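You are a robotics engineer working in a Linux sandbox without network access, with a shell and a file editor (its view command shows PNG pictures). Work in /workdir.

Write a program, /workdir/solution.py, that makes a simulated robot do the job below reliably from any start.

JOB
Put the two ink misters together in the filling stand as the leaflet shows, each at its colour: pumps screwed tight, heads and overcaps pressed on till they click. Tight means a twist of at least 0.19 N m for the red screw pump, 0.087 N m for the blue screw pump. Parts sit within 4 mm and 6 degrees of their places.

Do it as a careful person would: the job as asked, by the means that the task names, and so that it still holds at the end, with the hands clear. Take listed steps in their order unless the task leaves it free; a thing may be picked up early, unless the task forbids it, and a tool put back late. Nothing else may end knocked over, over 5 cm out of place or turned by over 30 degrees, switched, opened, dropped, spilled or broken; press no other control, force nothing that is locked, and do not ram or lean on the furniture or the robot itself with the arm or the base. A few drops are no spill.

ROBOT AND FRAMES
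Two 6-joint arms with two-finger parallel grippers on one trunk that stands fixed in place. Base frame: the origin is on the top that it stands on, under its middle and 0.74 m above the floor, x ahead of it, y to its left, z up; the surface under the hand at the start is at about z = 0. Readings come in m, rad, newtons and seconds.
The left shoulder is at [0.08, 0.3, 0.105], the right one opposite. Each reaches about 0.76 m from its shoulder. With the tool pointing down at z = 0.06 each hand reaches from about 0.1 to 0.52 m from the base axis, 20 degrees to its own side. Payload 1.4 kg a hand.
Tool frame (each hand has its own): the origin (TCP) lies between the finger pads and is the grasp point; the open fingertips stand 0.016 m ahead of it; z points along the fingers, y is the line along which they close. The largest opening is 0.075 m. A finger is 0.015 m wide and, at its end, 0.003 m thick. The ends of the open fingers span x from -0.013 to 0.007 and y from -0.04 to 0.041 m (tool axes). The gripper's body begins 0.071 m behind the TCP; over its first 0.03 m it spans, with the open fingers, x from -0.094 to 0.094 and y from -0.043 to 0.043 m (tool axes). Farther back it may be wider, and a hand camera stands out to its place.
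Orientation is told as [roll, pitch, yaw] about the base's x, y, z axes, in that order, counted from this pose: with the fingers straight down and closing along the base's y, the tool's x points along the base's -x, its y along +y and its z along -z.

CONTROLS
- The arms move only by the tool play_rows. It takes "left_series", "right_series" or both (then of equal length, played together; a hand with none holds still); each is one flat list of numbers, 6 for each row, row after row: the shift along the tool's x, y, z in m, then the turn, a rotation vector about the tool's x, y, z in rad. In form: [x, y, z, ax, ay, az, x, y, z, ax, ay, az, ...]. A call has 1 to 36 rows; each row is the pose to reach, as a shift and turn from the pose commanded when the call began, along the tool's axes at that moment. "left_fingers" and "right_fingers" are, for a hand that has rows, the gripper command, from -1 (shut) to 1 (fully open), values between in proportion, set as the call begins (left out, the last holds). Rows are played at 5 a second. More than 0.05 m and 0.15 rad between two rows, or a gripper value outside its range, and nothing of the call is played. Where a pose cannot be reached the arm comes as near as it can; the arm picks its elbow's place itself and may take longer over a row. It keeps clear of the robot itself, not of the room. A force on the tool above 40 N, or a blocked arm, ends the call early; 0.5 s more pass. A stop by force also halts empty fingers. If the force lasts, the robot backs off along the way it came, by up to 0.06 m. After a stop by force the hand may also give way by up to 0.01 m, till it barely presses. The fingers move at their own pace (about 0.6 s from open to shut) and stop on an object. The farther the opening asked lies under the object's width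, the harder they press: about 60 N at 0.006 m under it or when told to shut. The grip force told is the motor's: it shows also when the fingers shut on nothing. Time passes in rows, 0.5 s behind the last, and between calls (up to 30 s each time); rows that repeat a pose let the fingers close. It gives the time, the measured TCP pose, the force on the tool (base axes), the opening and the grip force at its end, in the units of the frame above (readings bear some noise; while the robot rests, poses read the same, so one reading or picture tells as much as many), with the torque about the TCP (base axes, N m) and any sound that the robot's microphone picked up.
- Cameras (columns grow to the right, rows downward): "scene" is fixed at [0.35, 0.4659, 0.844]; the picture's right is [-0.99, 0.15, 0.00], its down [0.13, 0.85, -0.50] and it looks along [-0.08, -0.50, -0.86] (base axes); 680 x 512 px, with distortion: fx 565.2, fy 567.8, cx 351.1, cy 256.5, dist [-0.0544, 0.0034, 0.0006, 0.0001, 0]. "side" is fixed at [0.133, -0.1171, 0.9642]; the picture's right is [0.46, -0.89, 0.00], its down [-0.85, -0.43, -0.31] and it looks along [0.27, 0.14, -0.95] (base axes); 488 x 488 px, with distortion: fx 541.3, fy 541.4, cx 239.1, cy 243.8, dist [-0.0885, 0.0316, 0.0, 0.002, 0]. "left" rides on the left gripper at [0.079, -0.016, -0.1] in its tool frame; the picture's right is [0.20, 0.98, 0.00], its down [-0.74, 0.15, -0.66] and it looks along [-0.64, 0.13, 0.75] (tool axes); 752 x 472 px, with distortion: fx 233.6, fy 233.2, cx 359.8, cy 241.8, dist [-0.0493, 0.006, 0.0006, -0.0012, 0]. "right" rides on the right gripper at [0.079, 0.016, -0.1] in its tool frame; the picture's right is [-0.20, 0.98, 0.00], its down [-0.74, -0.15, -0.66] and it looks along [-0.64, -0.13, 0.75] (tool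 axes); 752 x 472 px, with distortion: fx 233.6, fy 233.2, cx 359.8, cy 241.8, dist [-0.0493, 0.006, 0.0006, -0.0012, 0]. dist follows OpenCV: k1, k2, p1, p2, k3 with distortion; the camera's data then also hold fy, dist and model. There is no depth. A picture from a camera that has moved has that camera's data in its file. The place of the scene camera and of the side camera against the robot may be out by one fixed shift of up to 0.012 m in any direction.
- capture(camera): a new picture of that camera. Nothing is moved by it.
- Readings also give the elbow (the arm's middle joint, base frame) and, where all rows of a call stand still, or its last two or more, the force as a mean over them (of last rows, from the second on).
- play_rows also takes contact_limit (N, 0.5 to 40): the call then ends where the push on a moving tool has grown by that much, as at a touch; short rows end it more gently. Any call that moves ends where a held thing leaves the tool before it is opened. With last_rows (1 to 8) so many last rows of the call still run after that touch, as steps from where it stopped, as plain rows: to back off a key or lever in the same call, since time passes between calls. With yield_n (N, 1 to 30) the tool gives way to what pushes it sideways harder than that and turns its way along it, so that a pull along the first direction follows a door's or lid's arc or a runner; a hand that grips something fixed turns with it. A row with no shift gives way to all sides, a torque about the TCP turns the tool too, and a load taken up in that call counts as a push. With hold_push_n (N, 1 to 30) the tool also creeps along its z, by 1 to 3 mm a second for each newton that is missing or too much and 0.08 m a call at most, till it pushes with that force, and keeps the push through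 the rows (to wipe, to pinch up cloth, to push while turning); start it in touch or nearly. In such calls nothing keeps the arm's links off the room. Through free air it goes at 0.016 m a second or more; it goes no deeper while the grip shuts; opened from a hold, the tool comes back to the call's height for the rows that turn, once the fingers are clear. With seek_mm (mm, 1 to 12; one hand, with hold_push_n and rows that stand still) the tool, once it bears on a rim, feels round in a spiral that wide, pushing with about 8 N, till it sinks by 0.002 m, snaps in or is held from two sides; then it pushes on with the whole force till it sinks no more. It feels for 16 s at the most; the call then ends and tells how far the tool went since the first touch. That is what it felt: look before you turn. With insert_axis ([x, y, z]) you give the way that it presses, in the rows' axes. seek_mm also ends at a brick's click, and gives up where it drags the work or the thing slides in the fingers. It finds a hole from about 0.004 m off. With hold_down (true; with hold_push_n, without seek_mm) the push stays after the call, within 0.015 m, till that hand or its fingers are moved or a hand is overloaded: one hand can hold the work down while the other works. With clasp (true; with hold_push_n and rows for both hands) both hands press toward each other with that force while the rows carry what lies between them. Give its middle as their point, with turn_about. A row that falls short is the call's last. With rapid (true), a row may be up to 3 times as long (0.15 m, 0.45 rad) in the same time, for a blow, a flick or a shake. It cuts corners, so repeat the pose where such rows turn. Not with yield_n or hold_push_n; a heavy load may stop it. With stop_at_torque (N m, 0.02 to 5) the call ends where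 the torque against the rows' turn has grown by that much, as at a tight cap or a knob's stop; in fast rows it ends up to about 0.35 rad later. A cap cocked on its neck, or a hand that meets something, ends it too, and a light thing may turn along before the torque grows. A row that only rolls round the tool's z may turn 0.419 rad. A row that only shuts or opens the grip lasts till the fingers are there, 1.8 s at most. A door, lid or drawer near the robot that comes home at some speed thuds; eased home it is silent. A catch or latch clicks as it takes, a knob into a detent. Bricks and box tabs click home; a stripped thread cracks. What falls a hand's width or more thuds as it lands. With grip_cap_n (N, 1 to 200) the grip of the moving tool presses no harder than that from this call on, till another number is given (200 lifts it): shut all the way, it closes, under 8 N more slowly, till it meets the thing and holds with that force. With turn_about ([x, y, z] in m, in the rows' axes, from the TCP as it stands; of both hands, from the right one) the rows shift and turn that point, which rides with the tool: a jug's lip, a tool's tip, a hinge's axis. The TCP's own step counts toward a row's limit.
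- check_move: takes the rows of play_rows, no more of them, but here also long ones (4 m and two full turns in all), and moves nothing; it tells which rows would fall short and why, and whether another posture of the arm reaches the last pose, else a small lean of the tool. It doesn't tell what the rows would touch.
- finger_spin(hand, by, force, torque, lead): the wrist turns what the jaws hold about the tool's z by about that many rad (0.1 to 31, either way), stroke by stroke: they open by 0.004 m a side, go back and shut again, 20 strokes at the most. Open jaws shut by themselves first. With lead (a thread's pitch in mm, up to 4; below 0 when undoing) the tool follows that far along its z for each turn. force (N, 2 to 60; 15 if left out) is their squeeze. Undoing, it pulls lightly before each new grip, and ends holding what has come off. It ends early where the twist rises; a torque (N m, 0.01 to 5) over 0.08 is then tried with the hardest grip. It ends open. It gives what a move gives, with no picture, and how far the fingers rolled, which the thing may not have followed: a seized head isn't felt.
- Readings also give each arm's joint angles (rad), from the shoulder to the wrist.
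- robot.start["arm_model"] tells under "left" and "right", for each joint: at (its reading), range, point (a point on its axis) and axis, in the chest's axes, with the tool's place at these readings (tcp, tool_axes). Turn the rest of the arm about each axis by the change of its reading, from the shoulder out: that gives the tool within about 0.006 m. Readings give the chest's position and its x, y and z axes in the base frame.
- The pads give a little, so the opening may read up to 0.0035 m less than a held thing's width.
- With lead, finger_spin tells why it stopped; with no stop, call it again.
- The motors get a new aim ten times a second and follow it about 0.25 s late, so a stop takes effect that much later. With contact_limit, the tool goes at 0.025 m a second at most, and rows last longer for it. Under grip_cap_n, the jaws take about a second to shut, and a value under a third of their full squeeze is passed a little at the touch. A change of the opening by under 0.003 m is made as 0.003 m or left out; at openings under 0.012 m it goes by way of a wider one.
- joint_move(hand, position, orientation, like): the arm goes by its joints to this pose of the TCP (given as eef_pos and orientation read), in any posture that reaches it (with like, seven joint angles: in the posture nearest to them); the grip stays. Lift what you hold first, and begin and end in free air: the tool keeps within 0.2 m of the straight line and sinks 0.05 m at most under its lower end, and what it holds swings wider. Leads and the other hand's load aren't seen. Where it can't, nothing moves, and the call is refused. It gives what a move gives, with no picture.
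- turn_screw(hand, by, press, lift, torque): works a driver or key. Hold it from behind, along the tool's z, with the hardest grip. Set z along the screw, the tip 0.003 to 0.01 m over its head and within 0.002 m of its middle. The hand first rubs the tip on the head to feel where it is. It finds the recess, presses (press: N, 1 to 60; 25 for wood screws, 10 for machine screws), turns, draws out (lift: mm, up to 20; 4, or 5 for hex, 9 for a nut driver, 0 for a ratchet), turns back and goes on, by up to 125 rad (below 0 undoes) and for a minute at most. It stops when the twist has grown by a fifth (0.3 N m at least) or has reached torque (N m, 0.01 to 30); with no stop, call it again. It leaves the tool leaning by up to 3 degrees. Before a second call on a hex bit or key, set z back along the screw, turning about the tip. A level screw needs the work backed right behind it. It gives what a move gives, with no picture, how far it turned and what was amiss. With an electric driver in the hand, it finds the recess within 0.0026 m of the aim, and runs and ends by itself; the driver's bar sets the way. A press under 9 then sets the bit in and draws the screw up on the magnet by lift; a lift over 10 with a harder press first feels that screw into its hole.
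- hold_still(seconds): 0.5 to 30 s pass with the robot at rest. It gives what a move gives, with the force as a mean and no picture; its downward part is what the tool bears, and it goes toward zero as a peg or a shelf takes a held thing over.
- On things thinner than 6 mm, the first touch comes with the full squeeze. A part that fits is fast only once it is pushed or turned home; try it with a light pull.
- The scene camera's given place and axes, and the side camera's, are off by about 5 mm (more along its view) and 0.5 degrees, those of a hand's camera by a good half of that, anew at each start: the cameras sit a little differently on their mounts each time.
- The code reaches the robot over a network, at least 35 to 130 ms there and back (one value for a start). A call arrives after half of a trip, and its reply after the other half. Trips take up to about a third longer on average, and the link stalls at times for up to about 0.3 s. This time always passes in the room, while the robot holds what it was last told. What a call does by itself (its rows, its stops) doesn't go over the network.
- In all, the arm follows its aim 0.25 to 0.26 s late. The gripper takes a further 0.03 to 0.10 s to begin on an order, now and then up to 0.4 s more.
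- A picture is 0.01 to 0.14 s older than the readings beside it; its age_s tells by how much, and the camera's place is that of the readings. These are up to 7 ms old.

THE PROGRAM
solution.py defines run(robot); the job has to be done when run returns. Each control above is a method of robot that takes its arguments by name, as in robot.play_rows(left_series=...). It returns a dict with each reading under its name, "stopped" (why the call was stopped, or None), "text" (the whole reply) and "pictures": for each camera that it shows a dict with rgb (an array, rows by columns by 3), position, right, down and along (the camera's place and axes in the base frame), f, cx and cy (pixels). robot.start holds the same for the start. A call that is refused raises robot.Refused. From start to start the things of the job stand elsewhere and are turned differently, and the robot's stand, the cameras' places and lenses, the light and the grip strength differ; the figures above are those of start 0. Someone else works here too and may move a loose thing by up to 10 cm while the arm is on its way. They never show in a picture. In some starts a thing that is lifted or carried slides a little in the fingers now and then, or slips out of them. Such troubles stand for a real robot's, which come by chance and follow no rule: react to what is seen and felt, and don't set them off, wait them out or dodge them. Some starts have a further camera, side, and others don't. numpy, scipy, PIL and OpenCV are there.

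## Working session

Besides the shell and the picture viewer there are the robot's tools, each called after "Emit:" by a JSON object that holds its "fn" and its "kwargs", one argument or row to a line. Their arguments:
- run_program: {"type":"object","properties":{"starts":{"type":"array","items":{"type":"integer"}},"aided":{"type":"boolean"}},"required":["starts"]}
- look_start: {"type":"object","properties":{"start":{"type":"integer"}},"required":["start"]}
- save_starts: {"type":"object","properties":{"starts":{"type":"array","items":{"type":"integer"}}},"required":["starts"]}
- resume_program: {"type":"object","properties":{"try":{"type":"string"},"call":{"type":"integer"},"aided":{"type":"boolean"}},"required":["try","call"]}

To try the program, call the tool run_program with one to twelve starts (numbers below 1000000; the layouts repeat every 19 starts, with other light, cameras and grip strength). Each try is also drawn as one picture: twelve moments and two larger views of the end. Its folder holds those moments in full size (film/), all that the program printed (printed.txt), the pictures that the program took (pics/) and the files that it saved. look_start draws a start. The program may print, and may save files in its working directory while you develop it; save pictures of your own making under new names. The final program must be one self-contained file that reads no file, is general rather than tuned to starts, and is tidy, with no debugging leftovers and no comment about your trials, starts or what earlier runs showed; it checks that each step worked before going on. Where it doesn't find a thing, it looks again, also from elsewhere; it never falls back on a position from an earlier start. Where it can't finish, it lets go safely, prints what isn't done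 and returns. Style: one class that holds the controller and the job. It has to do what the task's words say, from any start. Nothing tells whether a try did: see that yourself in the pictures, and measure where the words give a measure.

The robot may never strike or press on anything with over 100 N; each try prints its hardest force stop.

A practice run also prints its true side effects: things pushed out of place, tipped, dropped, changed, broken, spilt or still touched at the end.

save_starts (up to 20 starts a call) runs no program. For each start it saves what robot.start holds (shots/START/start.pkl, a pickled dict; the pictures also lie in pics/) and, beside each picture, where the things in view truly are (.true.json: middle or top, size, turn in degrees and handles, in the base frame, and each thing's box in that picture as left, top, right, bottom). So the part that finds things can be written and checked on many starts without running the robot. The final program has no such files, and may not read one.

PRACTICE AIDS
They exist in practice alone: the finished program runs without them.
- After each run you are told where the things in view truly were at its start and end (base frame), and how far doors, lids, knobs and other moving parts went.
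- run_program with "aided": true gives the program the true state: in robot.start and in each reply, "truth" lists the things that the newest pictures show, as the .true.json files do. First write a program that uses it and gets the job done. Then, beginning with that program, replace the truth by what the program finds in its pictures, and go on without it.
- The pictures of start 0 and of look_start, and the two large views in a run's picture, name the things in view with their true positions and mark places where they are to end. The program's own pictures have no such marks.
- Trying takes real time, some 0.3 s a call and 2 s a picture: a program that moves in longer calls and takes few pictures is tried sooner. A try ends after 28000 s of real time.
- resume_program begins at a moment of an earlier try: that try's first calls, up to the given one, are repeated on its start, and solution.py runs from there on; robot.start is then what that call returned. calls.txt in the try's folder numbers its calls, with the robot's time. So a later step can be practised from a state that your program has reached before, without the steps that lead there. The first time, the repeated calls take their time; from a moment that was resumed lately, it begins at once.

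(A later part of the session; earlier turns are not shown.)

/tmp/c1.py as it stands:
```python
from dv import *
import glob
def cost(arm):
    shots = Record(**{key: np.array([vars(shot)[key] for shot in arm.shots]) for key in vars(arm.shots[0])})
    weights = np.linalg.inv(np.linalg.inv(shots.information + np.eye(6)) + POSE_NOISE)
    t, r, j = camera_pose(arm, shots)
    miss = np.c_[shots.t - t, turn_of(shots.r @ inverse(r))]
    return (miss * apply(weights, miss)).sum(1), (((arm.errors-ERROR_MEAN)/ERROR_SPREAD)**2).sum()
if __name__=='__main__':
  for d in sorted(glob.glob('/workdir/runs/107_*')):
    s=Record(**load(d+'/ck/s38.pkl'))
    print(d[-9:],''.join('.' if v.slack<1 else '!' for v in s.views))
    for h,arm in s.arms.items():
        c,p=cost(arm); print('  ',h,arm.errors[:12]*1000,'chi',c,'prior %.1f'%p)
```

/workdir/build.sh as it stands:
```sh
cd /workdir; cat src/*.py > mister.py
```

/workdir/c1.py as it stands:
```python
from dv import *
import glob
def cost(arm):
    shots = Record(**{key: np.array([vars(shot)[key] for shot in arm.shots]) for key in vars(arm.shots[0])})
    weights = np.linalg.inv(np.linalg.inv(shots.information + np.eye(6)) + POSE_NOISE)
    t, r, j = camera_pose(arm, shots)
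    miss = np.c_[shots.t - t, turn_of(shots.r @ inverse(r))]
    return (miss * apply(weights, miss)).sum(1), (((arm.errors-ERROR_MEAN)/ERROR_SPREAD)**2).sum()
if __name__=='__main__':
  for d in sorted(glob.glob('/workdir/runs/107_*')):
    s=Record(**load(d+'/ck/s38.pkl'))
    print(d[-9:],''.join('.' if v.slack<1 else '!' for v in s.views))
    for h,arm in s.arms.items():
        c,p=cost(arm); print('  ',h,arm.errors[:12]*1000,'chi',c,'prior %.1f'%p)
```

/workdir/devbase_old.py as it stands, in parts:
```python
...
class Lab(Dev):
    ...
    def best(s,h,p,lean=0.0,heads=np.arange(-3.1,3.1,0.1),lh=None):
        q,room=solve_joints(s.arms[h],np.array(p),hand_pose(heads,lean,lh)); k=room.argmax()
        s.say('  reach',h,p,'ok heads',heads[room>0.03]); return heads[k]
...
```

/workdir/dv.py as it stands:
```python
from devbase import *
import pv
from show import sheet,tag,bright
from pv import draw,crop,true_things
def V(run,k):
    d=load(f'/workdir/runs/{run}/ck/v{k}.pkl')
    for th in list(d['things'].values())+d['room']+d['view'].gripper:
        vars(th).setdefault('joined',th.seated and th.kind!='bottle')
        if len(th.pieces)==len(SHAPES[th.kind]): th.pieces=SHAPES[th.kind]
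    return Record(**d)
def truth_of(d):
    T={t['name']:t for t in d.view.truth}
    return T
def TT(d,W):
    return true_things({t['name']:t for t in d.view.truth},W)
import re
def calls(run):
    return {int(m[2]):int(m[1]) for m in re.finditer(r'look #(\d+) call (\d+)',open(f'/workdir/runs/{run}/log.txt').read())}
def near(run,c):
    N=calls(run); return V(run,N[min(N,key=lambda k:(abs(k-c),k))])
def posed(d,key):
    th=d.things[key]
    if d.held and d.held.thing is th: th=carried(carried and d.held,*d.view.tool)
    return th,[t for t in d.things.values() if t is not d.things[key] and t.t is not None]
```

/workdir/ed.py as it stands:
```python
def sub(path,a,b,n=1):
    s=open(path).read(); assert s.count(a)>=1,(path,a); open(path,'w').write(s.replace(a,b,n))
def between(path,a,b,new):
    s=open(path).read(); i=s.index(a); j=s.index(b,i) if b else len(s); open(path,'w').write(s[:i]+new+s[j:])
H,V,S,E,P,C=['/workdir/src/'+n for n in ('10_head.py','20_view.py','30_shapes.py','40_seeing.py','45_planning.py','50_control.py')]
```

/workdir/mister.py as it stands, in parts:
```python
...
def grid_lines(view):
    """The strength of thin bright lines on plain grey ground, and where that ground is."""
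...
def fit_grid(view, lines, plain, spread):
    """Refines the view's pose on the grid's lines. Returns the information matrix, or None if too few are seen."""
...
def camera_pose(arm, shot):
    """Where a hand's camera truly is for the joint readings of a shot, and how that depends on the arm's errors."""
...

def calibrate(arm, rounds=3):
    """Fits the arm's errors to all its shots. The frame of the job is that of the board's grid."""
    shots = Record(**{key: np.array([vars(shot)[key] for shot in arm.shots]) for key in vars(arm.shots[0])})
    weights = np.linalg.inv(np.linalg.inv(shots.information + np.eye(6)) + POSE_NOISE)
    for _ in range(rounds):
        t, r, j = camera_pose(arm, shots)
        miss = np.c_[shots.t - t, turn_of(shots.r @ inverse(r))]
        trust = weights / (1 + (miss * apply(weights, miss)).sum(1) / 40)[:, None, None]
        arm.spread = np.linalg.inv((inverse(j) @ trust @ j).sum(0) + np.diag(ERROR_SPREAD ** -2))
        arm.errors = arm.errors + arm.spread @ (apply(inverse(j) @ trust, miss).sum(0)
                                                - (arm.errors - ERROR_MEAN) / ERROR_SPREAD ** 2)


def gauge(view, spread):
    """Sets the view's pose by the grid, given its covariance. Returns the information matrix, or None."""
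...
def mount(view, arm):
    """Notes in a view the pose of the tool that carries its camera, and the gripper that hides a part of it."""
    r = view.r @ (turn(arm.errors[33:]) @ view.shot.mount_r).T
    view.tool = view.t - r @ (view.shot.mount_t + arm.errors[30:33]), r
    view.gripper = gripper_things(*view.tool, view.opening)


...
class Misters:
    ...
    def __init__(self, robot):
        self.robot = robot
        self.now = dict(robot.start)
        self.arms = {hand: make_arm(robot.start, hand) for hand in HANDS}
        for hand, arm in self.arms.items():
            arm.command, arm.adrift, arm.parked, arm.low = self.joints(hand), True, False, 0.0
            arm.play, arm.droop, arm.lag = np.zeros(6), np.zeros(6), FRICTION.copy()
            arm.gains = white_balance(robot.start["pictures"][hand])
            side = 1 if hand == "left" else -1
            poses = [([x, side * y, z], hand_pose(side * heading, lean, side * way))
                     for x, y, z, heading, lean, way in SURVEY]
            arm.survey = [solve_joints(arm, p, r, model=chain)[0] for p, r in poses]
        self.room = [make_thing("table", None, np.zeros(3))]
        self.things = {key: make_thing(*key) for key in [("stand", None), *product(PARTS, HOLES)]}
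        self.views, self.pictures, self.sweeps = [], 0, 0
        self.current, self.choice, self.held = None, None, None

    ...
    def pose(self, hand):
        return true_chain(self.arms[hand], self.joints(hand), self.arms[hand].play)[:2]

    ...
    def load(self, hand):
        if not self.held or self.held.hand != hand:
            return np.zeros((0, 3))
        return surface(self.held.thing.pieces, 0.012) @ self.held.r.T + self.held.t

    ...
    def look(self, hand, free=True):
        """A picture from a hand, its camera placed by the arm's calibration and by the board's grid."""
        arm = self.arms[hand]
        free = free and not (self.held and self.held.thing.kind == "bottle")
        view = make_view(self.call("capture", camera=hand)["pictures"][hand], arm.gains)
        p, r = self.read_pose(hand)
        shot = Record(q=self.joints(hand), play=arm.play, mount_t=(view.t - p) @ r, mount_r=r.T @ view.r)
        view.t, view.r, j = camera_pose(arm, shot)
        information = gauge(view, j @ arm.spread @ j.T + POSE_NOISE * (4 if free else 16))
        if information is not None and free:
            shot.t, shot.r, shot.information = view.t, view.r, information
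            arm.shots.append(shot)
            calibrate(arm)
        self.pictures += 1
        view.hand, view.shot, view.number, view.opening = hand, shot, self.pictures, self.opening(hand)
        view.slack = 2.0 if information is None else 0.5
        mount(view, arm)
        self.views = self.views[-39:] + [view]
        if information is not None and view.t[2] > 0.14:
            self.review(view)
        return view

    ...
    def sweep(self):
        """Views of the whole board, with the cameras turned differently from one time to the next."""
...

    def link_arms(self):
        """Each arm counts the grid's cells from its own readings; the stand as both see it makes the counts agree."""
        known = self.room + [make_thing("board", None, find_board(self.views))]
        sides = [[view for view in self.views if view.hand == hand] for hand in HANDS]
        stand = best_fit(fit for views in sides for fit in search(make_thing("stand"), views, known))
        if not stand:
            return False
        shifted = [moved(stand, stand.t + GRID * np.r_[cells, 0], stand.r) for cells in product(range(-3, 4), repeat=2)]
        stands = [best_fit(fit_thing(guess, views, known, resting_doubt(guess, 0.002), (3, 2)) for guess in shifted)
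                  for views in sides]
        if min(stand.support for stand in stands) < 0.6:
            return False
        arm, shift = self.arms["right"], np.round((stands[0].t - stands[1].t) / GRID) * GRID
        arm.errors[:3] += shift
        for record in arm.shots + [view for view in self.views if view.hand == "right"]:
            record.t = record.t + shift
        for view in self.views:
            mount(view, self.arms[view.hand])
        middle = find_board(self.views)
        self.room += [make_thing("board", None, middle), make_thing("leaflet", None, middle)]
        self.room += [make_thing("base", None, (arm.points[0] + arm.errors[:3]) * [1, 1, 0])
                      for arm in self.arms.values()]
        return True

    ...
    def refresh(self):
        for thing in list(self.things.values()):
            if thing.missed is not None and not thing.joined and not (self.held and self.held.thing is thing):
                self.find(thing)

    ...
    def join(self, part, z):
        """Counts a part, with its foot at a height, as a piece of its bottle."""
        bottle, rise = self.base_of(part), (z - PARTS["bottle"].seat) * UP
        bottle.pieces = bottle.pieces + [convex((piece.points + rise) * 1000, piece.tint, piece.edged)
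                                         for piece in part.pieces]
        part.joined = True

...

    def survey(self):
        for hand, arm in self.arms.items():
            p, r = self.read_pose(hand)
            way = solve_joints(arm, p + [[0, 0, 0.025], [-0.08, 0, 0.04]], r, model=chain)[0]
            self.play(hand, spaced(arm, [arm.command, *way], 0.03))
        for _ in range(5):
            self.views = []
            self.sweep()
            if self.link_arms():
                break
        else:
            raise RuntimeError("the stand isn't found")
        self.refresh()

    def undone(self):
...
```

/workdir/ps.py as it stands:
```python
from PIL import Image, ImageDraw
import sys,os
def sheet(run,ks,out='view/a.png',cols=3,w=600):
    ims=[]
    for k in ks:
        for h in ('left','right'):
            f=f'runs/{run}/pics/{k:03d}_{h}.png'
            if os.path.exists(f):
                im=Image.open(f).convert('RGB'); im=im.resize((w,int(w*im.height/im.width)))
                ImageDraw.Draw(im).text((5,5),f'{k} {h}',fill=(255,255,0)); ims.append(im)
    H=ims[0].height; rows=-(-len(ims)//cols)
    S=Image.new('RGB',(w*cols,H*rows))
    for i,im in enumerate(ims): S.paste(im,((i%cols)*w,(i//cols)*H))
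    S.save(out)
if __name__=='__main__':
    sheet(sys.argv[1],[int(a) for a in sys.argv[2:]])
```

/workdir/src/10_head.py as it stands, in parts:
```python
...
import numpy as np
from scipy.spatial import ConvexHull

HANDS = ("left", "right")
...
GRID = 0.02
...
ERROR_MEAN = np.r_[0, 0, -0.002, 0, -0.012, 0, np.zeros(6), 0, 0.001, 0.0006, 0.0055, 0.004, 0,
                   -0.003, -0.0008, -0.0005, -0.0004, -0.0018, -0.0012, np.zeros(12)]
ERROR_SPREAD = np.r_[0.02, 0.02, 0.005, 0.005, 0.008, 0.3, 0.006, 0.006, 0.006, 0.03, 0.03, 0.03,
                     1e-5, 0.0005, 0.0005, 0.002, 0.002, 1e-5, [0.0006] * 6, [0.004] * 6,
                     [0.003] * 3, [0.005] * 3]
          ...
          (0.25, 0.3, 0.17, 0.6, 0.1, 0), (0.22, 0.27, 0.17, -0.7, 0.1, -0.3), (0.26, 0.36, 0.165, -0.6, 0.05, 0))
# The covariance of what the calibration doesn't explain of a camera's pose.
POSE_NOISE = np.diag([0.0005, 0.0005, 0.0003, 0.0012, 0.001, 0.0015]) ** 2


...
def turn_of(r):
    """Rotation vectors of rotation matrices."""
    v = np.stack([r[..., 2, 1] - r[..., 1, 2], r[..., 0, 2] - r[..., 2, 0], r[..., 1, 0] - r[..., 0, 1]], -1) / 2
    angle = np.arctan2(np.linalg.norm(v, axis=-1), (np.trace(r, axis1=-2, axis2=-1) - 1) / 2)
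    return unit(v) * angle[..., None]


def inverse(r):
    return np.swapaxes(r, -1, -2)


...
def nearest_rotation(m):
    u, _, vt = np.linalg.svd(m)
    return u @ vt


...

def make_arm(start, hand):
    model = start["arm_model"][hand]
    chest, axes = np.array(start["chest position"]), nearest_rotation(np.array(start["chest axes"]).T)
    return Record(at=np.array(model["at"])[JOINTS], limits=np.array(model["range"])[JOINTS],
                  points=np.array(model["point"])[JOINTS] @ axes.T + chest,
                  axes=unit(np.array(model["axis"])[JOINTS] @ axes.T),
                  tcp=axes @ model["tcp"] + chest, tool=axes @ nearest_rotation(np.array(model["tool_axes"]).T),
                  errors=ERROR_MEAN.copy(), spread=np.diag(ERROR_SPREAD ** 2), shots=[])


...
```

```bash
cd /workdir && cat > /tmp/e2.py <<'E'
from ed import *
import glob
def anywhere(a,b):
    for p in (H,V,S,E,P,C):
        if a in open(p).read(): return sub(p,a,b)
    raise SystemExit(a)
anywhere('from scipy.spatial import','from scipy.linalg import block_diag\nfrom scipy.spatial import')
anywhere('''                  tcp=axes @ model["tcp"] + chest, tool=axes @ nearest_rotation(np.array(model["tool_axes"]).T),
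                  errors=ERROR_MEAN.copy(), spread=np.diag(ERROR_SPREAD ** 2), shots=[])
''','''                  tcp=axes @ model["tcp"] + chest, tool=axes @ nearest_rotation(np.array(model["tool_axes"]).T),
                  **uncalibrated())
''')
anywhere('''def make_arm(start, hand):''','''def uncalibrated():
    return {"errors": ERROR_MEAN.copy(), "spread": np.diag(ERROR_SPREAD ** 2), "shots": []}


def make_arm(start, hand):''')
anywhere('''def calibrate(arm, rounds=3):
    """Fits the arm's errors to all its shots. The frame of the job is that of the board's grid."""
    shots = Record(**{key: np.array([vars(shot)[key] for shot in arm.shots]) for key in vars(arm.shots[0])})
    weights = np.linalg.inv(np.linalg.inv(shots.information + np.eye(6)) + POSE_NOISE)
    for _ in range(rounds):
        t, r, j = camera_pose(arm, shots)
        miss = np.c_[shots.t - t, turn_of(shots.r @ inverse(r))]
''','''def shot_misses(arm):
    """How far the arm's shots lie from its calibration, how that depends on its errors, and their covariances."""
    shots = Record(**{key: np.array([vars(shot)[key] for shot in arm.shots]) for key in vars(arm.shots[0])})
    t, r, j = camera_pose(arm, shots)
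    noise = np.linalg.inv(shots.information + np.eye(6)) + POSE_NOISE
    return np.c_[shots.t - t, turn_of(shots.r @ inverse(r))], j, noise


def recount(arm):
    """While little is known of an arm, its shots may be set onto wrong cells. Moves them onto those that agree best."""
    miss, j, noise = shot_misses(arm)
    miss, j = miss + j @ (arm.errors - ERROR_MEAN), np.vstack(j) * ERROR_SPREAD
    whiten = np.linalg.inv(np.linalg.cholesky(j @ j.T + block_diag(*noise)))
    shifts = np.zeros((1, *miss.shape))
    for k in range(1, len(miss)):
        shifts = np.repeat(shifts, 9, 0)
        shifts[:, k, :2] = np.resize(list(product((0, -GRID, GRID), repeat=2)), (len(shifts), 2))
        costs = np.square((miss + shifts).reshape(len(shifts), -1) @ whiten[:6 * k + 6].T).sum(1)
        shifts = shifts[costs.argsort()[:40]]
    arm.errors = ERROR_MEAN + ERROR_SPREAD * ((whiten @ j).T @ whiten @ (miss + shifts[0]).ravel())
    for shot, shift in zip(arm.shots, shifts[0]):
        shot.t = shot.t + shift[:3]


def calibrate(arm, rounds=3):
    """Fits the arm's errors to all its shots. The frame of the job is that of the board's grid."""
    for _ in range(rounds):
        miss, j, noise = shot_misses(arm)
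        weights = np.linalg.inv(noise)
''')
anywhere('''# The covariance of what the calibration doesn't explain of a camera's pose.
POSE_NOISE = np.diag([0.0005, 0.0005, 0.0003, 0.0012, 0.001, 0.0015]) ** 2
''','''# The covariances of what the calibration doesn't explain of a camera's pose, and of a pose whose grid cell is unknown.
POSE_NOISE = np.diag([0.0005, 0.0005, 0.0003, 0.0012, 0.001, 0.0015]) ** 2
ANY_CELL = np.diag([GRID, GRID, 0.002, 0.008, 0.008, 0.008]) ** 2
''')
anywhere('''        information = gauge(view, j @ arm.spread @ j.T + POSE_NOISE * (4 if free else 16))
        if information is not None and free:
            shot.t, shot.r, shot.information = view.t, view.r, information
            arm.shots.append(shot)
''','''        information = gauge(view, j @ arm.spread @ j.T + POSE_NOISE * (4 if free else 16))
        if information is None and not self.linked:
            information = gauge(view, j @ arm.spread @ j.T + ANY_CELL)
        if information is not None and free:
            shot.t, shot.r, shot.information = view.t, view.r, information
            arm.shots.append(shot)
            if not self.linked:
                recount(arm)
''')
anywhere('self.views, self.pictures, self.sweeps = [], 0, 0','self.views, self.pictures, self.sweeps, self.linked = [], 0, 0, False')
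anywhere('''    def link_arms(self):
        """Each arm counts the grid's cells from its own readings; the stand as both see it makes the counts agree."""
''','''    def remount(self):
        """Places the views anew by what is known of the arms now."""
        for view in self.views:
            arm, shot = self.arms[view.hand], view.shot
            view.t, view.r = (shot.t, shot.r) if hasattr(shot, "t") else camera_pose(arm, shot)[:2]
            mount(view, arm)

    def link_arms(self):
        """Each arm counts the grid's cells from its own readings; the stand as both see it makes the counts agree."""
        self.remount()
''')
anywhere('''        if not stand:
            return False
''','''        if not stand or min(len(arm.shots) for arm in self.arms.values()) < 5:
            return False
''')
anywhere('''        for record in arm.shots + [view for view in self.views if view.hand == "right"]:
            record.t = record.t + shift
        for view in self.views:
            mount(view, self.arms[view.hand])
''','''        for shot in arm.shots:
            shot.t = shot.t + shift
        self.remount()
''')
anywhere('''        for _ in range(5):
            self.views = []
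            self.sweep()
            if self.link_arms():
                break
        else:
            raise RuntimeError("the stand isn't found")
        self.refresh()
''','''        for attempt in range(8):
            self.views = []
            self.sweep()
            self.linked = self.link_arms()
            if self.linked:
                return self.refresh()
            if attempt in (1, 3):
                for arm in self.arms.values():
                    vars(arm).update(uncalibrated())
        raise RuntimeError("the stand isn't found")
''')
anywhere('''    def survey(self):
''','''    def survey(self):
        """Calibrates the arms and finds all things. If the arms don't come to agree, their calibration starts anew."""
''')
E
sh py /tmp/e2.py && sh build.sh && cat > calt.py <<'E'
"""recorded first sweeps, fed again with other joint errors"""
from dv import *
from c1 import cost
import glob,copy
class F(M.Misters):
    def __init__(s,d):
        vars(s).update(arms=copy.deepcopy(d.arms),held=None,linked=False,pictures=0,views=[],now={h+'_opening':0.075 for h in HANDS},room=d.room[:1],things={})
        for a in s.arms.values(): vars(a).update(uncalibrated())
    def review(s,v): pass
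    def read_pose(s,h): return np.zeros(3),np.eye(3)
    def joints(s,h): return s.q
    def call(s,name,camera): return dict(pictures={camera:s.pic})
    def feed(s,v,dq):
        sh=v.shot; s.q=sh.q+dq; a=s.arms[v.hand]; a.play=sh.play; a.gains=np.ones(3)
        s.pic=dict(rgb=v.rgb,position=sh.mount_t,right=sh.mount_r[:,0],down=sh.mount_r[:,1],along=sh.mount_r[:,2],f=v.lens[0,0],fy=v.lens[1,1],cx=v.lens[0,2],cy=v.lens[1,2],dist=v.dist)
        return s.look(v.hand)
if __name__=='__main__':
    g=np.random.default_rng(int(sys.argv[3])); sd=float(sys.argv[2])
    for run in sorted(glob.glob('/workdir/runs/'+sys.argv[1])):
        d=Record(**load(run+'/ck/s38.pkl'))
        for h in HANDS:
            base=None; out=[]
            for trial in range(4):
                dq=np.zeros(6) if base is None else base[6:12]-g.normal(size=6)*[.006,.006,.006,sd,sd,sd]
                s=F(d); t0=time.time()
                for v in d.views:
                    if v.hand==h: s.feed(v,dq)
                a=s.arms[h]
                if base is None: base=a.errors.copy()
                c,p=cost(a) if a.shots else (np.zeros(1),0)
                out.append('%s yaw%4.0f e%s chi%3.0f+%2.0f'%(''.join('.' if v.slack<1 else '!' for v in s.views),a.errors[5]*1000,((base[6:12]-dq)[3:]*1000).round().astype(int).tolist(),c.sum(),p))
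            print(run[-4:],h[0],' | '.join(out),flush=True)
E
time sh py calt.py '107_*' 0.035 0
```

```text
2007 l ........ yaw  -1 e[11, 24, 17] chi 34+11 | ........ yaw  -2 e[4, -19, 13] chi 33+10 | ........ yaw -12 e[-44, -22, 1] chi  8+12 | ........ yaw   9 e[-26, -19, -11] chi  7+ 8
2007 r .......! yaw  -2 e[3, -14, -57] chi  7+11 | .......! yaw  -1 e[48, -23, 12] chi  7+ 9 | .......! yaw   1 e[-32, -16, 8] chi  6+ 8 | .......! yaw  -9 e[19, 8, 12] chi 11+ 8
2026 l ........ yaw  -6 e[7, 25, 26] chi  8+ 8 | ........ yaw   1 e[52, -44, 53] chi 16+15 | ........ yaw -14 e[-11, 51, 69] chi  8+15 | ........ yaw -17 e[-42, 0, 23] chi  8+10
2026 r ........ yaw  -5 e[0, -19, -63] chi  7+10 | ........ yaw -13 e[24, -41, -23] chi  7+ 8 | ........ yaw  -9 e[-17, 12, -9] chi  6+ 5 | ........ yaw   2 e[-77, 2, 24] chi  7+12
2045 l ........ yaw  -4 e[6, 25, 24] chi 13+ 8 | ........ yaw -10 e[-46, -23, 33] chi 13+ 9 | ........ yaw  -5 e[-22, -13, -38] chi 14+10 | ........ yaw   3 e[45, -26, 59] chi 12+13
2045 r ........ yaw  -6 e[2, -18, -58] chi  6+ 9 | ........ yaw -10 e[-26, 9, 36] chi  7+ 7 | ........ yaw  -7 e[-49, 18, 35] chi  5+10 | ........ yaw  -8 e[-45, -25, 22] chi  5+ 8
2064 l ........ yaw  -6 e[7, 26, 26] chi  7+ 6 | ........ yaw   7 e[4, -3, 7] chi  7+ 4 | ........ yaw  -9 e[25, 30, 41] chi  7+ 8 | ........ yaw -11 e[-50, -5, -27] chi  7+ 8
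2064 r ........ yaw  -3 e[1, -16, -57] chi  4+ 8 | ........ yaw -13 e[-36, -37, 9] chi  4+ 6 | ........ yaw  -4 e[36, 49, 40] chi  4+ 9 | ........ yaw -19 e[15, 13, 13] chi  4+ 5
2083 l ........ yaw  -5 e[7, 26, 26] chi  9+ 7 | ........ yaw  -7 e[-4, -28, 38] chi  9+ 8 | ........ yaw  -5 e[-18, 0, -52] chi  9+ 8 | ........ yaw  -7 e[-84, 18, -10] chi  9+14
2083 r ........ yaw  -4 e[0, -17, -60] chi 11+ 9 | ........ yaw  -6 e[-2, 3, -52] chi  7+ 8 | .......! yaw   6 e[2, 32, 13] chi  8+ 7 | ........ yaw   2 e[36, -68, -8] chi  8+12
2102 l ........ yaw  -4 e[5, 24, 23] chi 12+11 | ........ yaw  -3 e[-7, -15, 18] chi 11+11 | ........ yaw -17 e[-17, -68, -46] chi 74+13 | ........ yaw -17 e[58, -45, -20] chi 54+17
2102 r .......! yaw  -4 e[3, -19, -53] chi  7+ 9 | .......! yaw  -8 e[-21, -56, 26] chi  7+10 | .......! yaw  -1 e[-45, -17, 48] chi  7+10 | .......! yaw  -5 e[20, -7, 20] chi  8+ 7
2121 l ........ yaw  -5 e[7, 25, 20] chi  4+ 7 | ........ yaw  -7 e[107, -3, -71] chi  4+22 | ........ yaw  -2 e[48, 35, -5] chi  4+ 9 | ........ yaw  -2 e[-52, 42, 56] chi  4+14
2121 r ........ yaw  -2 e[1, -17, -53] chi  9+ 7 | ........ yaw  -8 e[-34, -109, -40] chi  9+20 | ........ yaw   4 e[-17, 62, 7] chi 10+ 8 | ........ yaw  -6 e[-43, 7, -1] chi 10+ 7
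2140 l ........ yaw   2 e[13, 23, 15] chi 53+10 | ........ yaw  -7 e[30, -23, 6] chi 26+ 8 | ........ yaw   1 e[-16, -37, -12] chi 13+12 | ........ yaw  -5 e[-7, -50, -29] chi 12+ 9
2140 r .......! yaw   1 e[0, -15, -59] chi 17+ 9 | .......! yaw  12 e[-47, -34, -1] chi 10+ 9 | .......! yaw  -4 e[50, 16, -13] chi 11+ 9 | .......! yaw  -4 e[4, -37, -35] chi 10+10
2159 l ........ yaw  -2 e[9, 23, 19] chi 28+ 9 | ........ yaw   2 e[-50, 22, 26] chi 26+12 | ........ yaw   4 e[11, -44, 29] chi 49+12 | ........ yaw -12 e[-132, 9, -1] chi 11+28
2159 r ........ yaw  -8 e[1, -22, -61] chi  6+ 9 | ........ yaw  -9 e[14, -9, -16] chi  5+ 4 | ........ yaw  -1 e[6, -28, -10] chi  5+ 5 | ........ yaw -15 e[-19, -39, 11] chi  6+ 6
2178 l ........ yaw  -6 e[6, 25, 25] chi  8+ 7 | ........ yaw -12 e[-13, 2, -10] chi  8+ 5 | ........ yaw  -8 e[-8, 13, -12] chi  8+ 6 | ........ yaw  -9 e[-60, -36, 8] chi  7+10
2178 r ........ yaw  -5 e[2, -18, -57] chi  7+ 9 | ........ yaw   3 e[-50, -7, -1] chi  7+ 8 | ........ yaw   5 e[71, -14, -31] chi  7+10 | ........ yaw   2 e[8, 30, 35] chi  8+ 6
real	0m48.524s
user	0m53.124s
sys	0m1.620s
```

```bash
cd /workdir && cat > /tmp/c2.py <<'E'
from calt import *
for run in ('107_start2140','107_start2007','107_start2159'):
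    d=Record(**load('/workdir/runs/'+run+'/ck/s38.pkl'))
    s=F(d)
    for v in d.views[:8]: s.feed(v,0)
    a=s.arms['left']; print(run,cost(a))
    miss,j,noise=shot_misses(a)
    for v,m in zip(s.views,miss):
        t,r=v.t,v.r; lines,plain=grid_lines(v); out=[]
        for _ in range(3):
            i=fit_grid(v,lines,plain,POSE_NOISE*100); out.append(np.r_[v.t-t,turn_of(v.r@r.T)]*1000)
        print(m*1000,'sd',np.sqrt(np.diag(np.linalg.inv(v.shot.information)))*1000,'refit',out[0],out[2])
E
sh py /tmp/c2.py; python3 ps.py 107_start2140 $(ls runs/107_start2140/pics/*left.png | sed 's/.*\///;s/_.*//' | sed -n 2,7p | sed 's/^0*//')
```

```text
107_start2140 (array([ 4.98, 10.18, 11.57,  2.91,  3.72,  9.24,  4.7 ,  6.07]), np.float64(9.728944179602177))
[-0.88 -0.77 -0.21 -0.83 -0.59  0.29] sd [0.43 0.25 0.24 0.56 1.73 0.34] refit [-0.   -0.   -0.    0.   -0.02  0.  ] [-0.   -0.   -0.    0.   -0.02  0.  ]
[-0.05  1.58  0.63  1.36  1.78 -1.73] sd [0.55 1.18 0.55 3.21 2.44 1.26] refit [ 0.19  0.58  0.19 -1.37  0.76 -0.38] [ 0.18  0.65  0.18 -1.59  0.7  -0.42]
[0.26 2.18 0.11 0.91 0.68 0.12] sd [0.43 0.78 0.16 2.18 1.5  1.01] refit [-0.01  0.59 -0.07 -2.19 -0.08 -0.09] [-0.08  0.73 -0.09 -3.03 -0.35 -0.07]
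[ 0.44 -0.85 -0.07  0.41  0.27 -0.05] sd [0.37 0.29 0.18 1.06 1.54 0.34] refit [-0.08  0.04 -0.03 -0.2  -0.33  0.  ] [-0.08  0.04 -0.03 -0.21 -0.35  0.  ]
[ 0.26 -0.46 -0.33 -0.02 -0.34 -1.88] sd [0.31 0.19 0.13 0.57 1.21 0.24] refit [-0.16  0.07 -0.07 -0.2  -0.66 -0.05] [-0.17  0.07 -0.07 -0.2  -0.67 -0.05]
[-0.89  0.82  0.23  1.46  1.32  0.61] sd [0.44 0.34 0.36 1.18 1.8  0.57] refit [ 0.03  0.35  0.19 -1.12  0.36 -0.48] [ 0.04  0.36  0.2  -1.16  0.41 -0.49]
[ 0.3  -0.82  0.02 -0.94 -1.02  1.02] sd [0.37 0.32 0.28 0.97 1.49 0.52] refit [-0.11 -0.02 -0.1   0.04 -0.51  0.11] [-0.12 -0.02 -0.1   0.03 -0.55  0.1 ]
[ 1.02  0.36 -0.01 -1.98  0.14  1.39] sd [0.37 0.35 0.22 1.1  1.48 0.47] refit [ 0.14  0.31  0.09 -1.02  0.58 -0.13] [ 0.15  0.31  0.1  -1.04  0.61 -0.13]
107_start2007 (array([4.63, 7.01, 7.43, 3.56, 1.38, 5.31, 0.89, 3.92]), np.float64(10.592562198207109))
[-0.9  -0.65 -0.16 -0.96 -0.76 -0.52] sd [0.38 0.2  0.21 0.46 1.51 0.26] refit [-0.01  0.   -0.01  0.   -0.06  0.  ] [-0.01  0.   -0.01 -0.   -0.06  0.  ]
[-0.27  2.06  0.42  1.04  0.54  0.33] sd [0.43 1.2  0.47 2.27 1.95 1.16] refit [-0.21 -4.43 -0.33 -1.4  -1.23 -1.01] [-0.2  -4.47 -0.33 -1.28 -1.19 -0.97]
[ 0.13  2.22 -0.02 -0.07 -0.02  0.08] sd [0.35 0.83 0.13 1.81 1.25 0.82] refit [-0.06  0.25 -0.06 -1.59 -0.27 -0.25] [-0.19 -4.96 -0.16 -2.14 -0.86 -1.43]
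[ 0.54 -0.85 -0.01  0.57  0.2  -0.76] sd [0.3  0.23 0.16 0.83 1.24 0.3 ] refit [-0.01  0.06 -0.02 -0.22 -0.1  -0.06] [-0.01  0.06 -0.02 -0.22 -0.1  -0.06]
[ 0.5   0.14 -0.14 -0.08 -0.04 -0.61] sd [0.27 0.16 0.12 0.47 1.08 0.21] refit [-0.02  0.06 -0.02 -0.19 -0.1  -0.03] [-0.02  0.06 -0.02 -0.19 -0.11 -0.03]
[-0.66  0.45  0.2   1.7   0.59  0.78] sd [0.35 0.3  0.28 1.04 1.44 0.44] refit [ 0.05  0.    0.06 -0.01  0.27  0.01] [ 0.06  0.01  0.06 -0.03  0.27  0.  ]
[ 0.07 -0.42  0.05 -0.16 -0.33  0.51] sd [0.31 0.26 0.24 0.77 1.3  0.42] refit [-0.03 -0.05 -0.05  0.15 -0.18  0.09] [-0.03 -0.06 -0.05  0.16 -0.18  0.09]
[ 0.51 -0.08 -0.2  -1.92  0.    1.07] sd [0.28 0.3  0.18 0.96 1.15 0.39] refit [-0.01  0.14 -0.01 -0.47 -0.07 -0.08] [-0.    0.15  0.   -0.5  -0.02 -0.08]
107_start2159 (array([ 2.74,  2.54, 10.25,  0.86,  6.22,  3.73,  0.75,  1.02]), np.float64(8.746099224578302))
[-0.68 -0.56 -0.15 -0.39 -0.17  0.15] sd [0.46 0.27 0.27 0.64 1.88 0.41] refit [-0.02  0.   -0.01 -0.   -0.07 -0.  ] [-0.02  0.   -0.01 -0.   -0.07 -0.  ]
[-0.21  1.74  0.08  1.58 -0.39  1.21] sd [0.57 1.88 0.64 3.53 2.62 1.67] refit [-0.09 -3.36 -0.17 -2.76 -0.63 -0.77] [-0.1  -3.33 -0.17 -2.88 -0.66 -0.78]
[ 0.13  3.38  0.21  0.48  0.74 -0.99] sd [0.48 1.34 0.19 2.53 1.68 1.17] refit [ 0.04  1.01 -0.1  -2.39  0.07 -0.38] [ 0.04  1.12 -0.11 -2.59  0.06 -0.36]
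[ 0.24 -0.28 -0.09 -0.38  0.34  0.59] sd [0.4  0.31 0.2  1.15 1.67 0.41] refit [ 0.09  0.06  0.04 -0.19  0.36  0.05] [ 0.09  0.05  0.04 -0.18  0.37  0.05]
[ 0.68 -0.37  0.05 -0.55 -0.44 -2.82] sd [0.38 0.21 0.16 0.63 1.51 0.27] refit [-0.09  0.06 -0.03 -0.19 -0.38 -0.06] [-0.1   0.07 -0.03 -0.19 -0.39 -0.06]
[-0.51  0.53  0.05  1.1   0.81  0.71] sd [0.49 0.39 0.38 1.35 2.03 0.63] refit [-0.16  0.15 -0.   -0.46 -0.5  -0.3 ] [-0.17  0.15 -0.   -0.46 -0.53 -0.31]
[ 0.09 -0.12 -0.01 -0.6  -0.61  0.79] sd [0.43 0.37 0.33 1.13 1.77 0.6 ] refit [-0.21  0.1  -0.14 -0.32 -0.93 -0.02] [-0.24  0.11 -0.15 -0.37 -1.02 -0.03]
[ 0.25  0.08 -0.06 -0.88 -0.24  0.96] sd [0.43 0.42 0.25 1.35 1.74 0.53] refit [-0.1   0.16 -0.05 -0.54 -0.43 -0.04] [-0.11  0.17 -0.05 -0.56 -0.48 -0.05]
```

View /workdir/view/a.png

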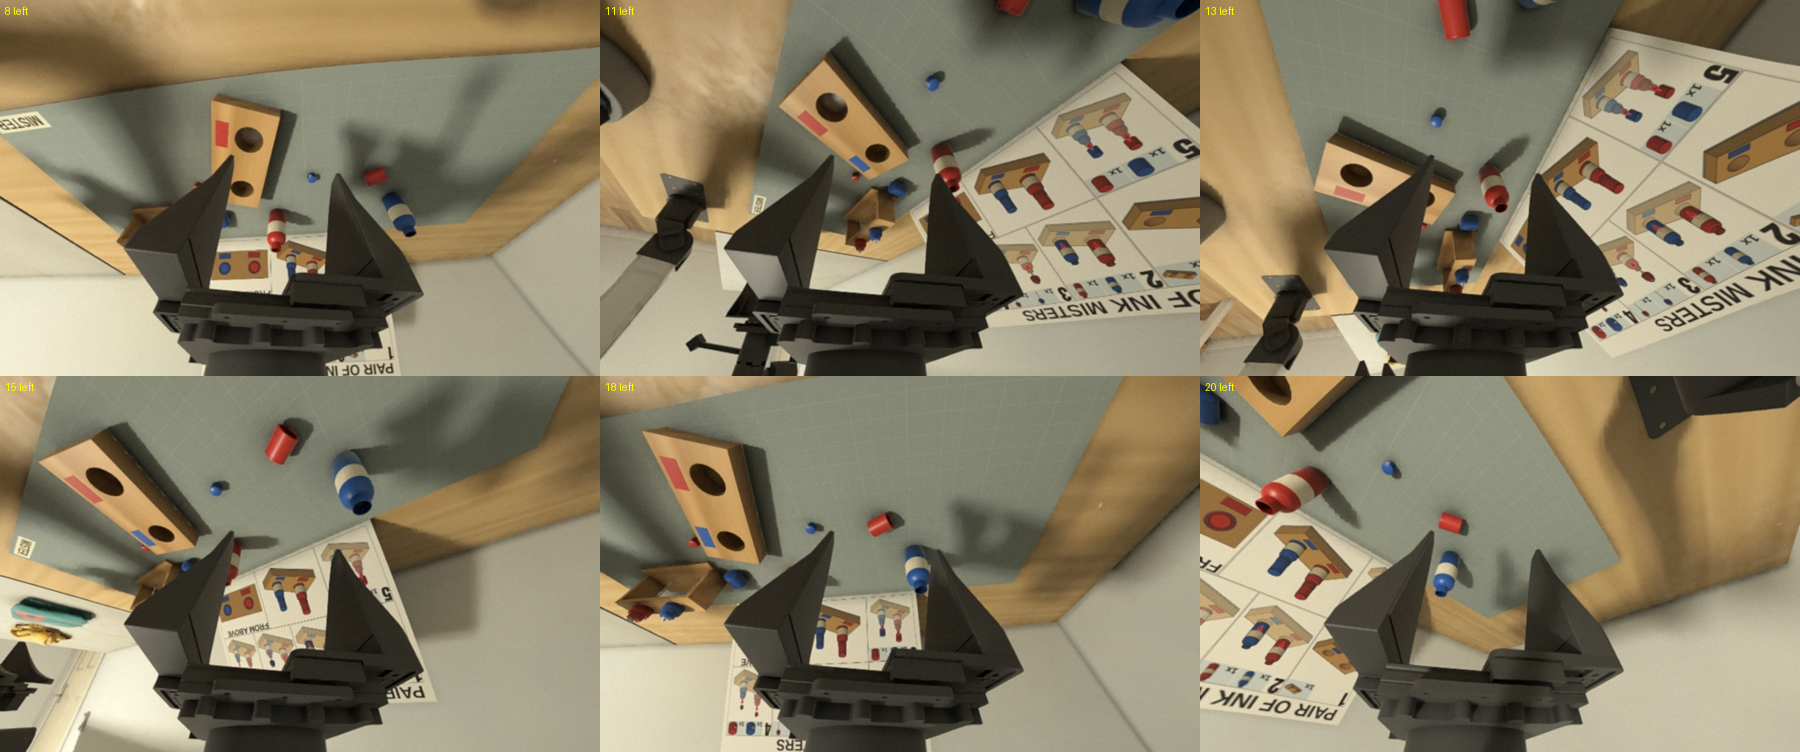

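```bash
cd /workdir && cat > calo.py <<'E'
from calt import *
import ast
orders=ast.literal_eval(sys.argv[2]); sd=float(sys.argv[3]); N=int(sys.argv[4])
res={o:[] for o in orders}
for run in sorted(glob.glob('/workdir/runs/'+sys.argv[1])):
    d=Record(**load(sorted(glob.glob(run+'/ck/s*.pkl'),key=lambda f:int(f.split('/s')[-1][:-4]))[0]))
    for h in HANDS:
        views=[v for v in d.views if v.hand==h]; s=F(d)
        for k in orders[0]: s.feed(views[int(k)],0)
        base=s.arms[h].errors.copy(); g=np.random.default_rng(int(run.split('start')[-1]))
        dqs=[np.zeros(6)]+[base[6:12]-g.normal(size=6)*[.006,.006,.006,sd,sd,sd] for _ in range(N)]
        for o in orders:
            for dq in dqs:
                s=F(d)
                for k in o: s.feed(views[int(k)],dq)
                a=s.arms[h]; c,p=cost(a) if a.shots else (np.zeros(1),0)
                res[o].append((len(a.shots),c.sum(),a.errors[5]-base[5]))
                if len(a.shots)<6 or c.sum()>40 or abs(a.errors[5]-base[5])>0.03: print(run[-6:],h,o,''.join('.' if v.slack<1 else '!' for v in s.views),c,'%.0f'%p,'yaw %.0f'%(a.errors[5]*1000),(base[6:12]-dq)[3:]*1000,flush=True)
for o,r in res.items():
    r=np.array(r); print(o,'n',len(r),'shots %.2f'%r[:,0].mean(),'min',r[:,0].min(),'chi mean %.1f'%r[:,1].mean(),'>25:',(r[:,1]>25).sum(),'max %.0f'%r[:,1].max())
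E
time sh py calo.py '107_*' "['06543217','45601237','01234567','04563217']" 0.04 4
```

```text
rt2007 left 01234567 ........ [12.02  6.69 18.72 12.22  4.89 10.43  5.17 11.25] 12 yaw 7 [-21.69   0.23  43.74]
rt2007 right 06543217 .!!!...! [1.07 1.36 0.81 1.01] 10 yaw -4 [  3.75 -14.7  -59.1 ]
rt2007 right 06543217 .!!!!..! [0.95 2.61 0.83] 7 yaw 4 [ 13.56  21.59 -40.05]
rt2007 right 06543217 .!!!!..! [1.28 4.18 0.87] 9 yaw 9 [-42.6   20.78 -20.92]
rt2007 right 06543217 .!!!!..! [5.58 3.33 2.13] 6 yaw -8 [19.93  3.6  -6.5 ]
rt2007 right 06543217 !.!....! [8.56 0.87 0.56 0.56 1.25] 9 yaw -8 [-21.69   0.23  43.74]
rt2007 right 45601237 !!.....! [6.23 0.18 1.11 0.36 0.69] 10 yaw 0 [  3.75 -14.7  -59.1 ]
rt2007 right 45601237 !!.....! [13.45  0.23  1.19  0.44  0.65] 9 yaw -4 [ 13.56  21.59 -40.05]
rt2007 right 45601237 !!!....! [0.33 1.11 0.4  0.35] 6 yaw 4 [-42.6   20.78 -20.92]
rt2007 right 45601237 !!.....! [4.22 0.16 1.04 0.34 0.67] 8 yaw -5 [19.93  3.6  -6.5 ]
rt2007 right 45601237 !!.....! [10.81  0.29  1.25  0.73  0.77] 7 yaw -6 [-21.69   0.23  43.74]
rt2007 right 04563217 .!!!...! [1.07 1.36 0.81 1.01] 10 yaw -4 [  3.75 -14.7  -59.1 ]
rt2007 right 04563217 .!!!!..! [0.95 2.61 0.83] 7 yaw 4 [ 13.56  21.59 -40.05]
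rt2007 right 04563217 .!!!!..! [1.28 4.18 0.87] 9 yaw 9 [-42.6   20.78 -20.92]
rt2007 right 04563217 .!!!!..! [5.58 3.33 2.13] 6 yaw -8 [19.93  3.6  -6.5 ]
rt2007 right 04563217 !!!.!..! [ 9.96 14.27  1.83] 11 yaw -7 [-21.69   0.23  43.74]
rt2064 left 01234567 ........ [ 4.3   2.93 26.63  2.32  5.95  9.03  2.21  5.18] 11 yaw 11 [-13.4    7.16  56.11]
rt2064 left 01234567 ........ [17.61  2.05  4.46 22.37 10.09  3.    9.02 16.52] 19 yaw 9 [-52.04 -13.49  83.07]
rt2064 right 06543217 ........ [ 0.85 35.97  0.69  0.47  0.5   1.51  1.24  0.36] 19 yaw -3 [-52.04 -13.49  83.07]
rt2102 left 01234567 ........ [ 7.29  4.77 10.42  9.63  5.96 14.87 10.09  5.7 ] 8 yaw -19 [ -4.35  22.27 -27.37]
rt2140 left 01234567 ........ [ 4.98 10.18 11.57  2.91  3.72  9.24  4.7   6.07] 10 yaw 2 [ 5.09 23.93 18.92]
rt2140 left 01234567 ........ [4.91 6.7  7.76 8.14 8.27 7.27 6.36 8.86] 11 yaw -5 [ 37.15 -10.21  26.42]
rt2140 right 06543217 .!!....! [2.56 2.61 0.96 0.65 0.8 ] 7 yaw 5 [24.26 26.3   3.06]
rt2140 right 06543217 .!!!...! [0.77 3.6  1.53 1.45] 8 yaw 8 [-39.97 -12.76  -8.45]
rt2140 right 45601237 !!!....! [ 2.17 10.39  0.37  0.65] 8 yaw 5 [  0.76 -16.93 -61.4 ]
rt2140 right 45601237 !!!....! [2.67 5.08 0.63 0.18] 8 yaw 8 [ 37.15 -10.21  26.42]
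rt2140 right 45601237 !.!....! [0.11 9.35 8.98 0.97 0.52] 11 yaw 11 [ 18.49  25.25 -42.89]
rt2140 right 04563217 .!!!...! [0.77 3.6  1.53 1.45] 8 yaw 8 [-39.97 -12.76  -8.45]
rt2159 left 01234567 ........ [ 5.91  7.26 17.98  2.34  5.73  8.41  1.75  1.61] 14 yaw -3 [  4.27 -55.84  36.34]
06543217 n 100 shots 7.53 min 3.0 chi mean 10.0 >25: 3 max 42
45601237 n 100 shots 7.60 min 4.0 chi mean 8.2 >25: 0 max 20
01234567 n 100 shots 7.84 min 6.0 chi mean 12.7 >25: 10 max 85
04563217 n 100 shots 7.59 min 3.0 chi mean 8.5 >25: 2 max 39
real	3m40.689s
user	4m27.368s
sys	0m4.410s
```

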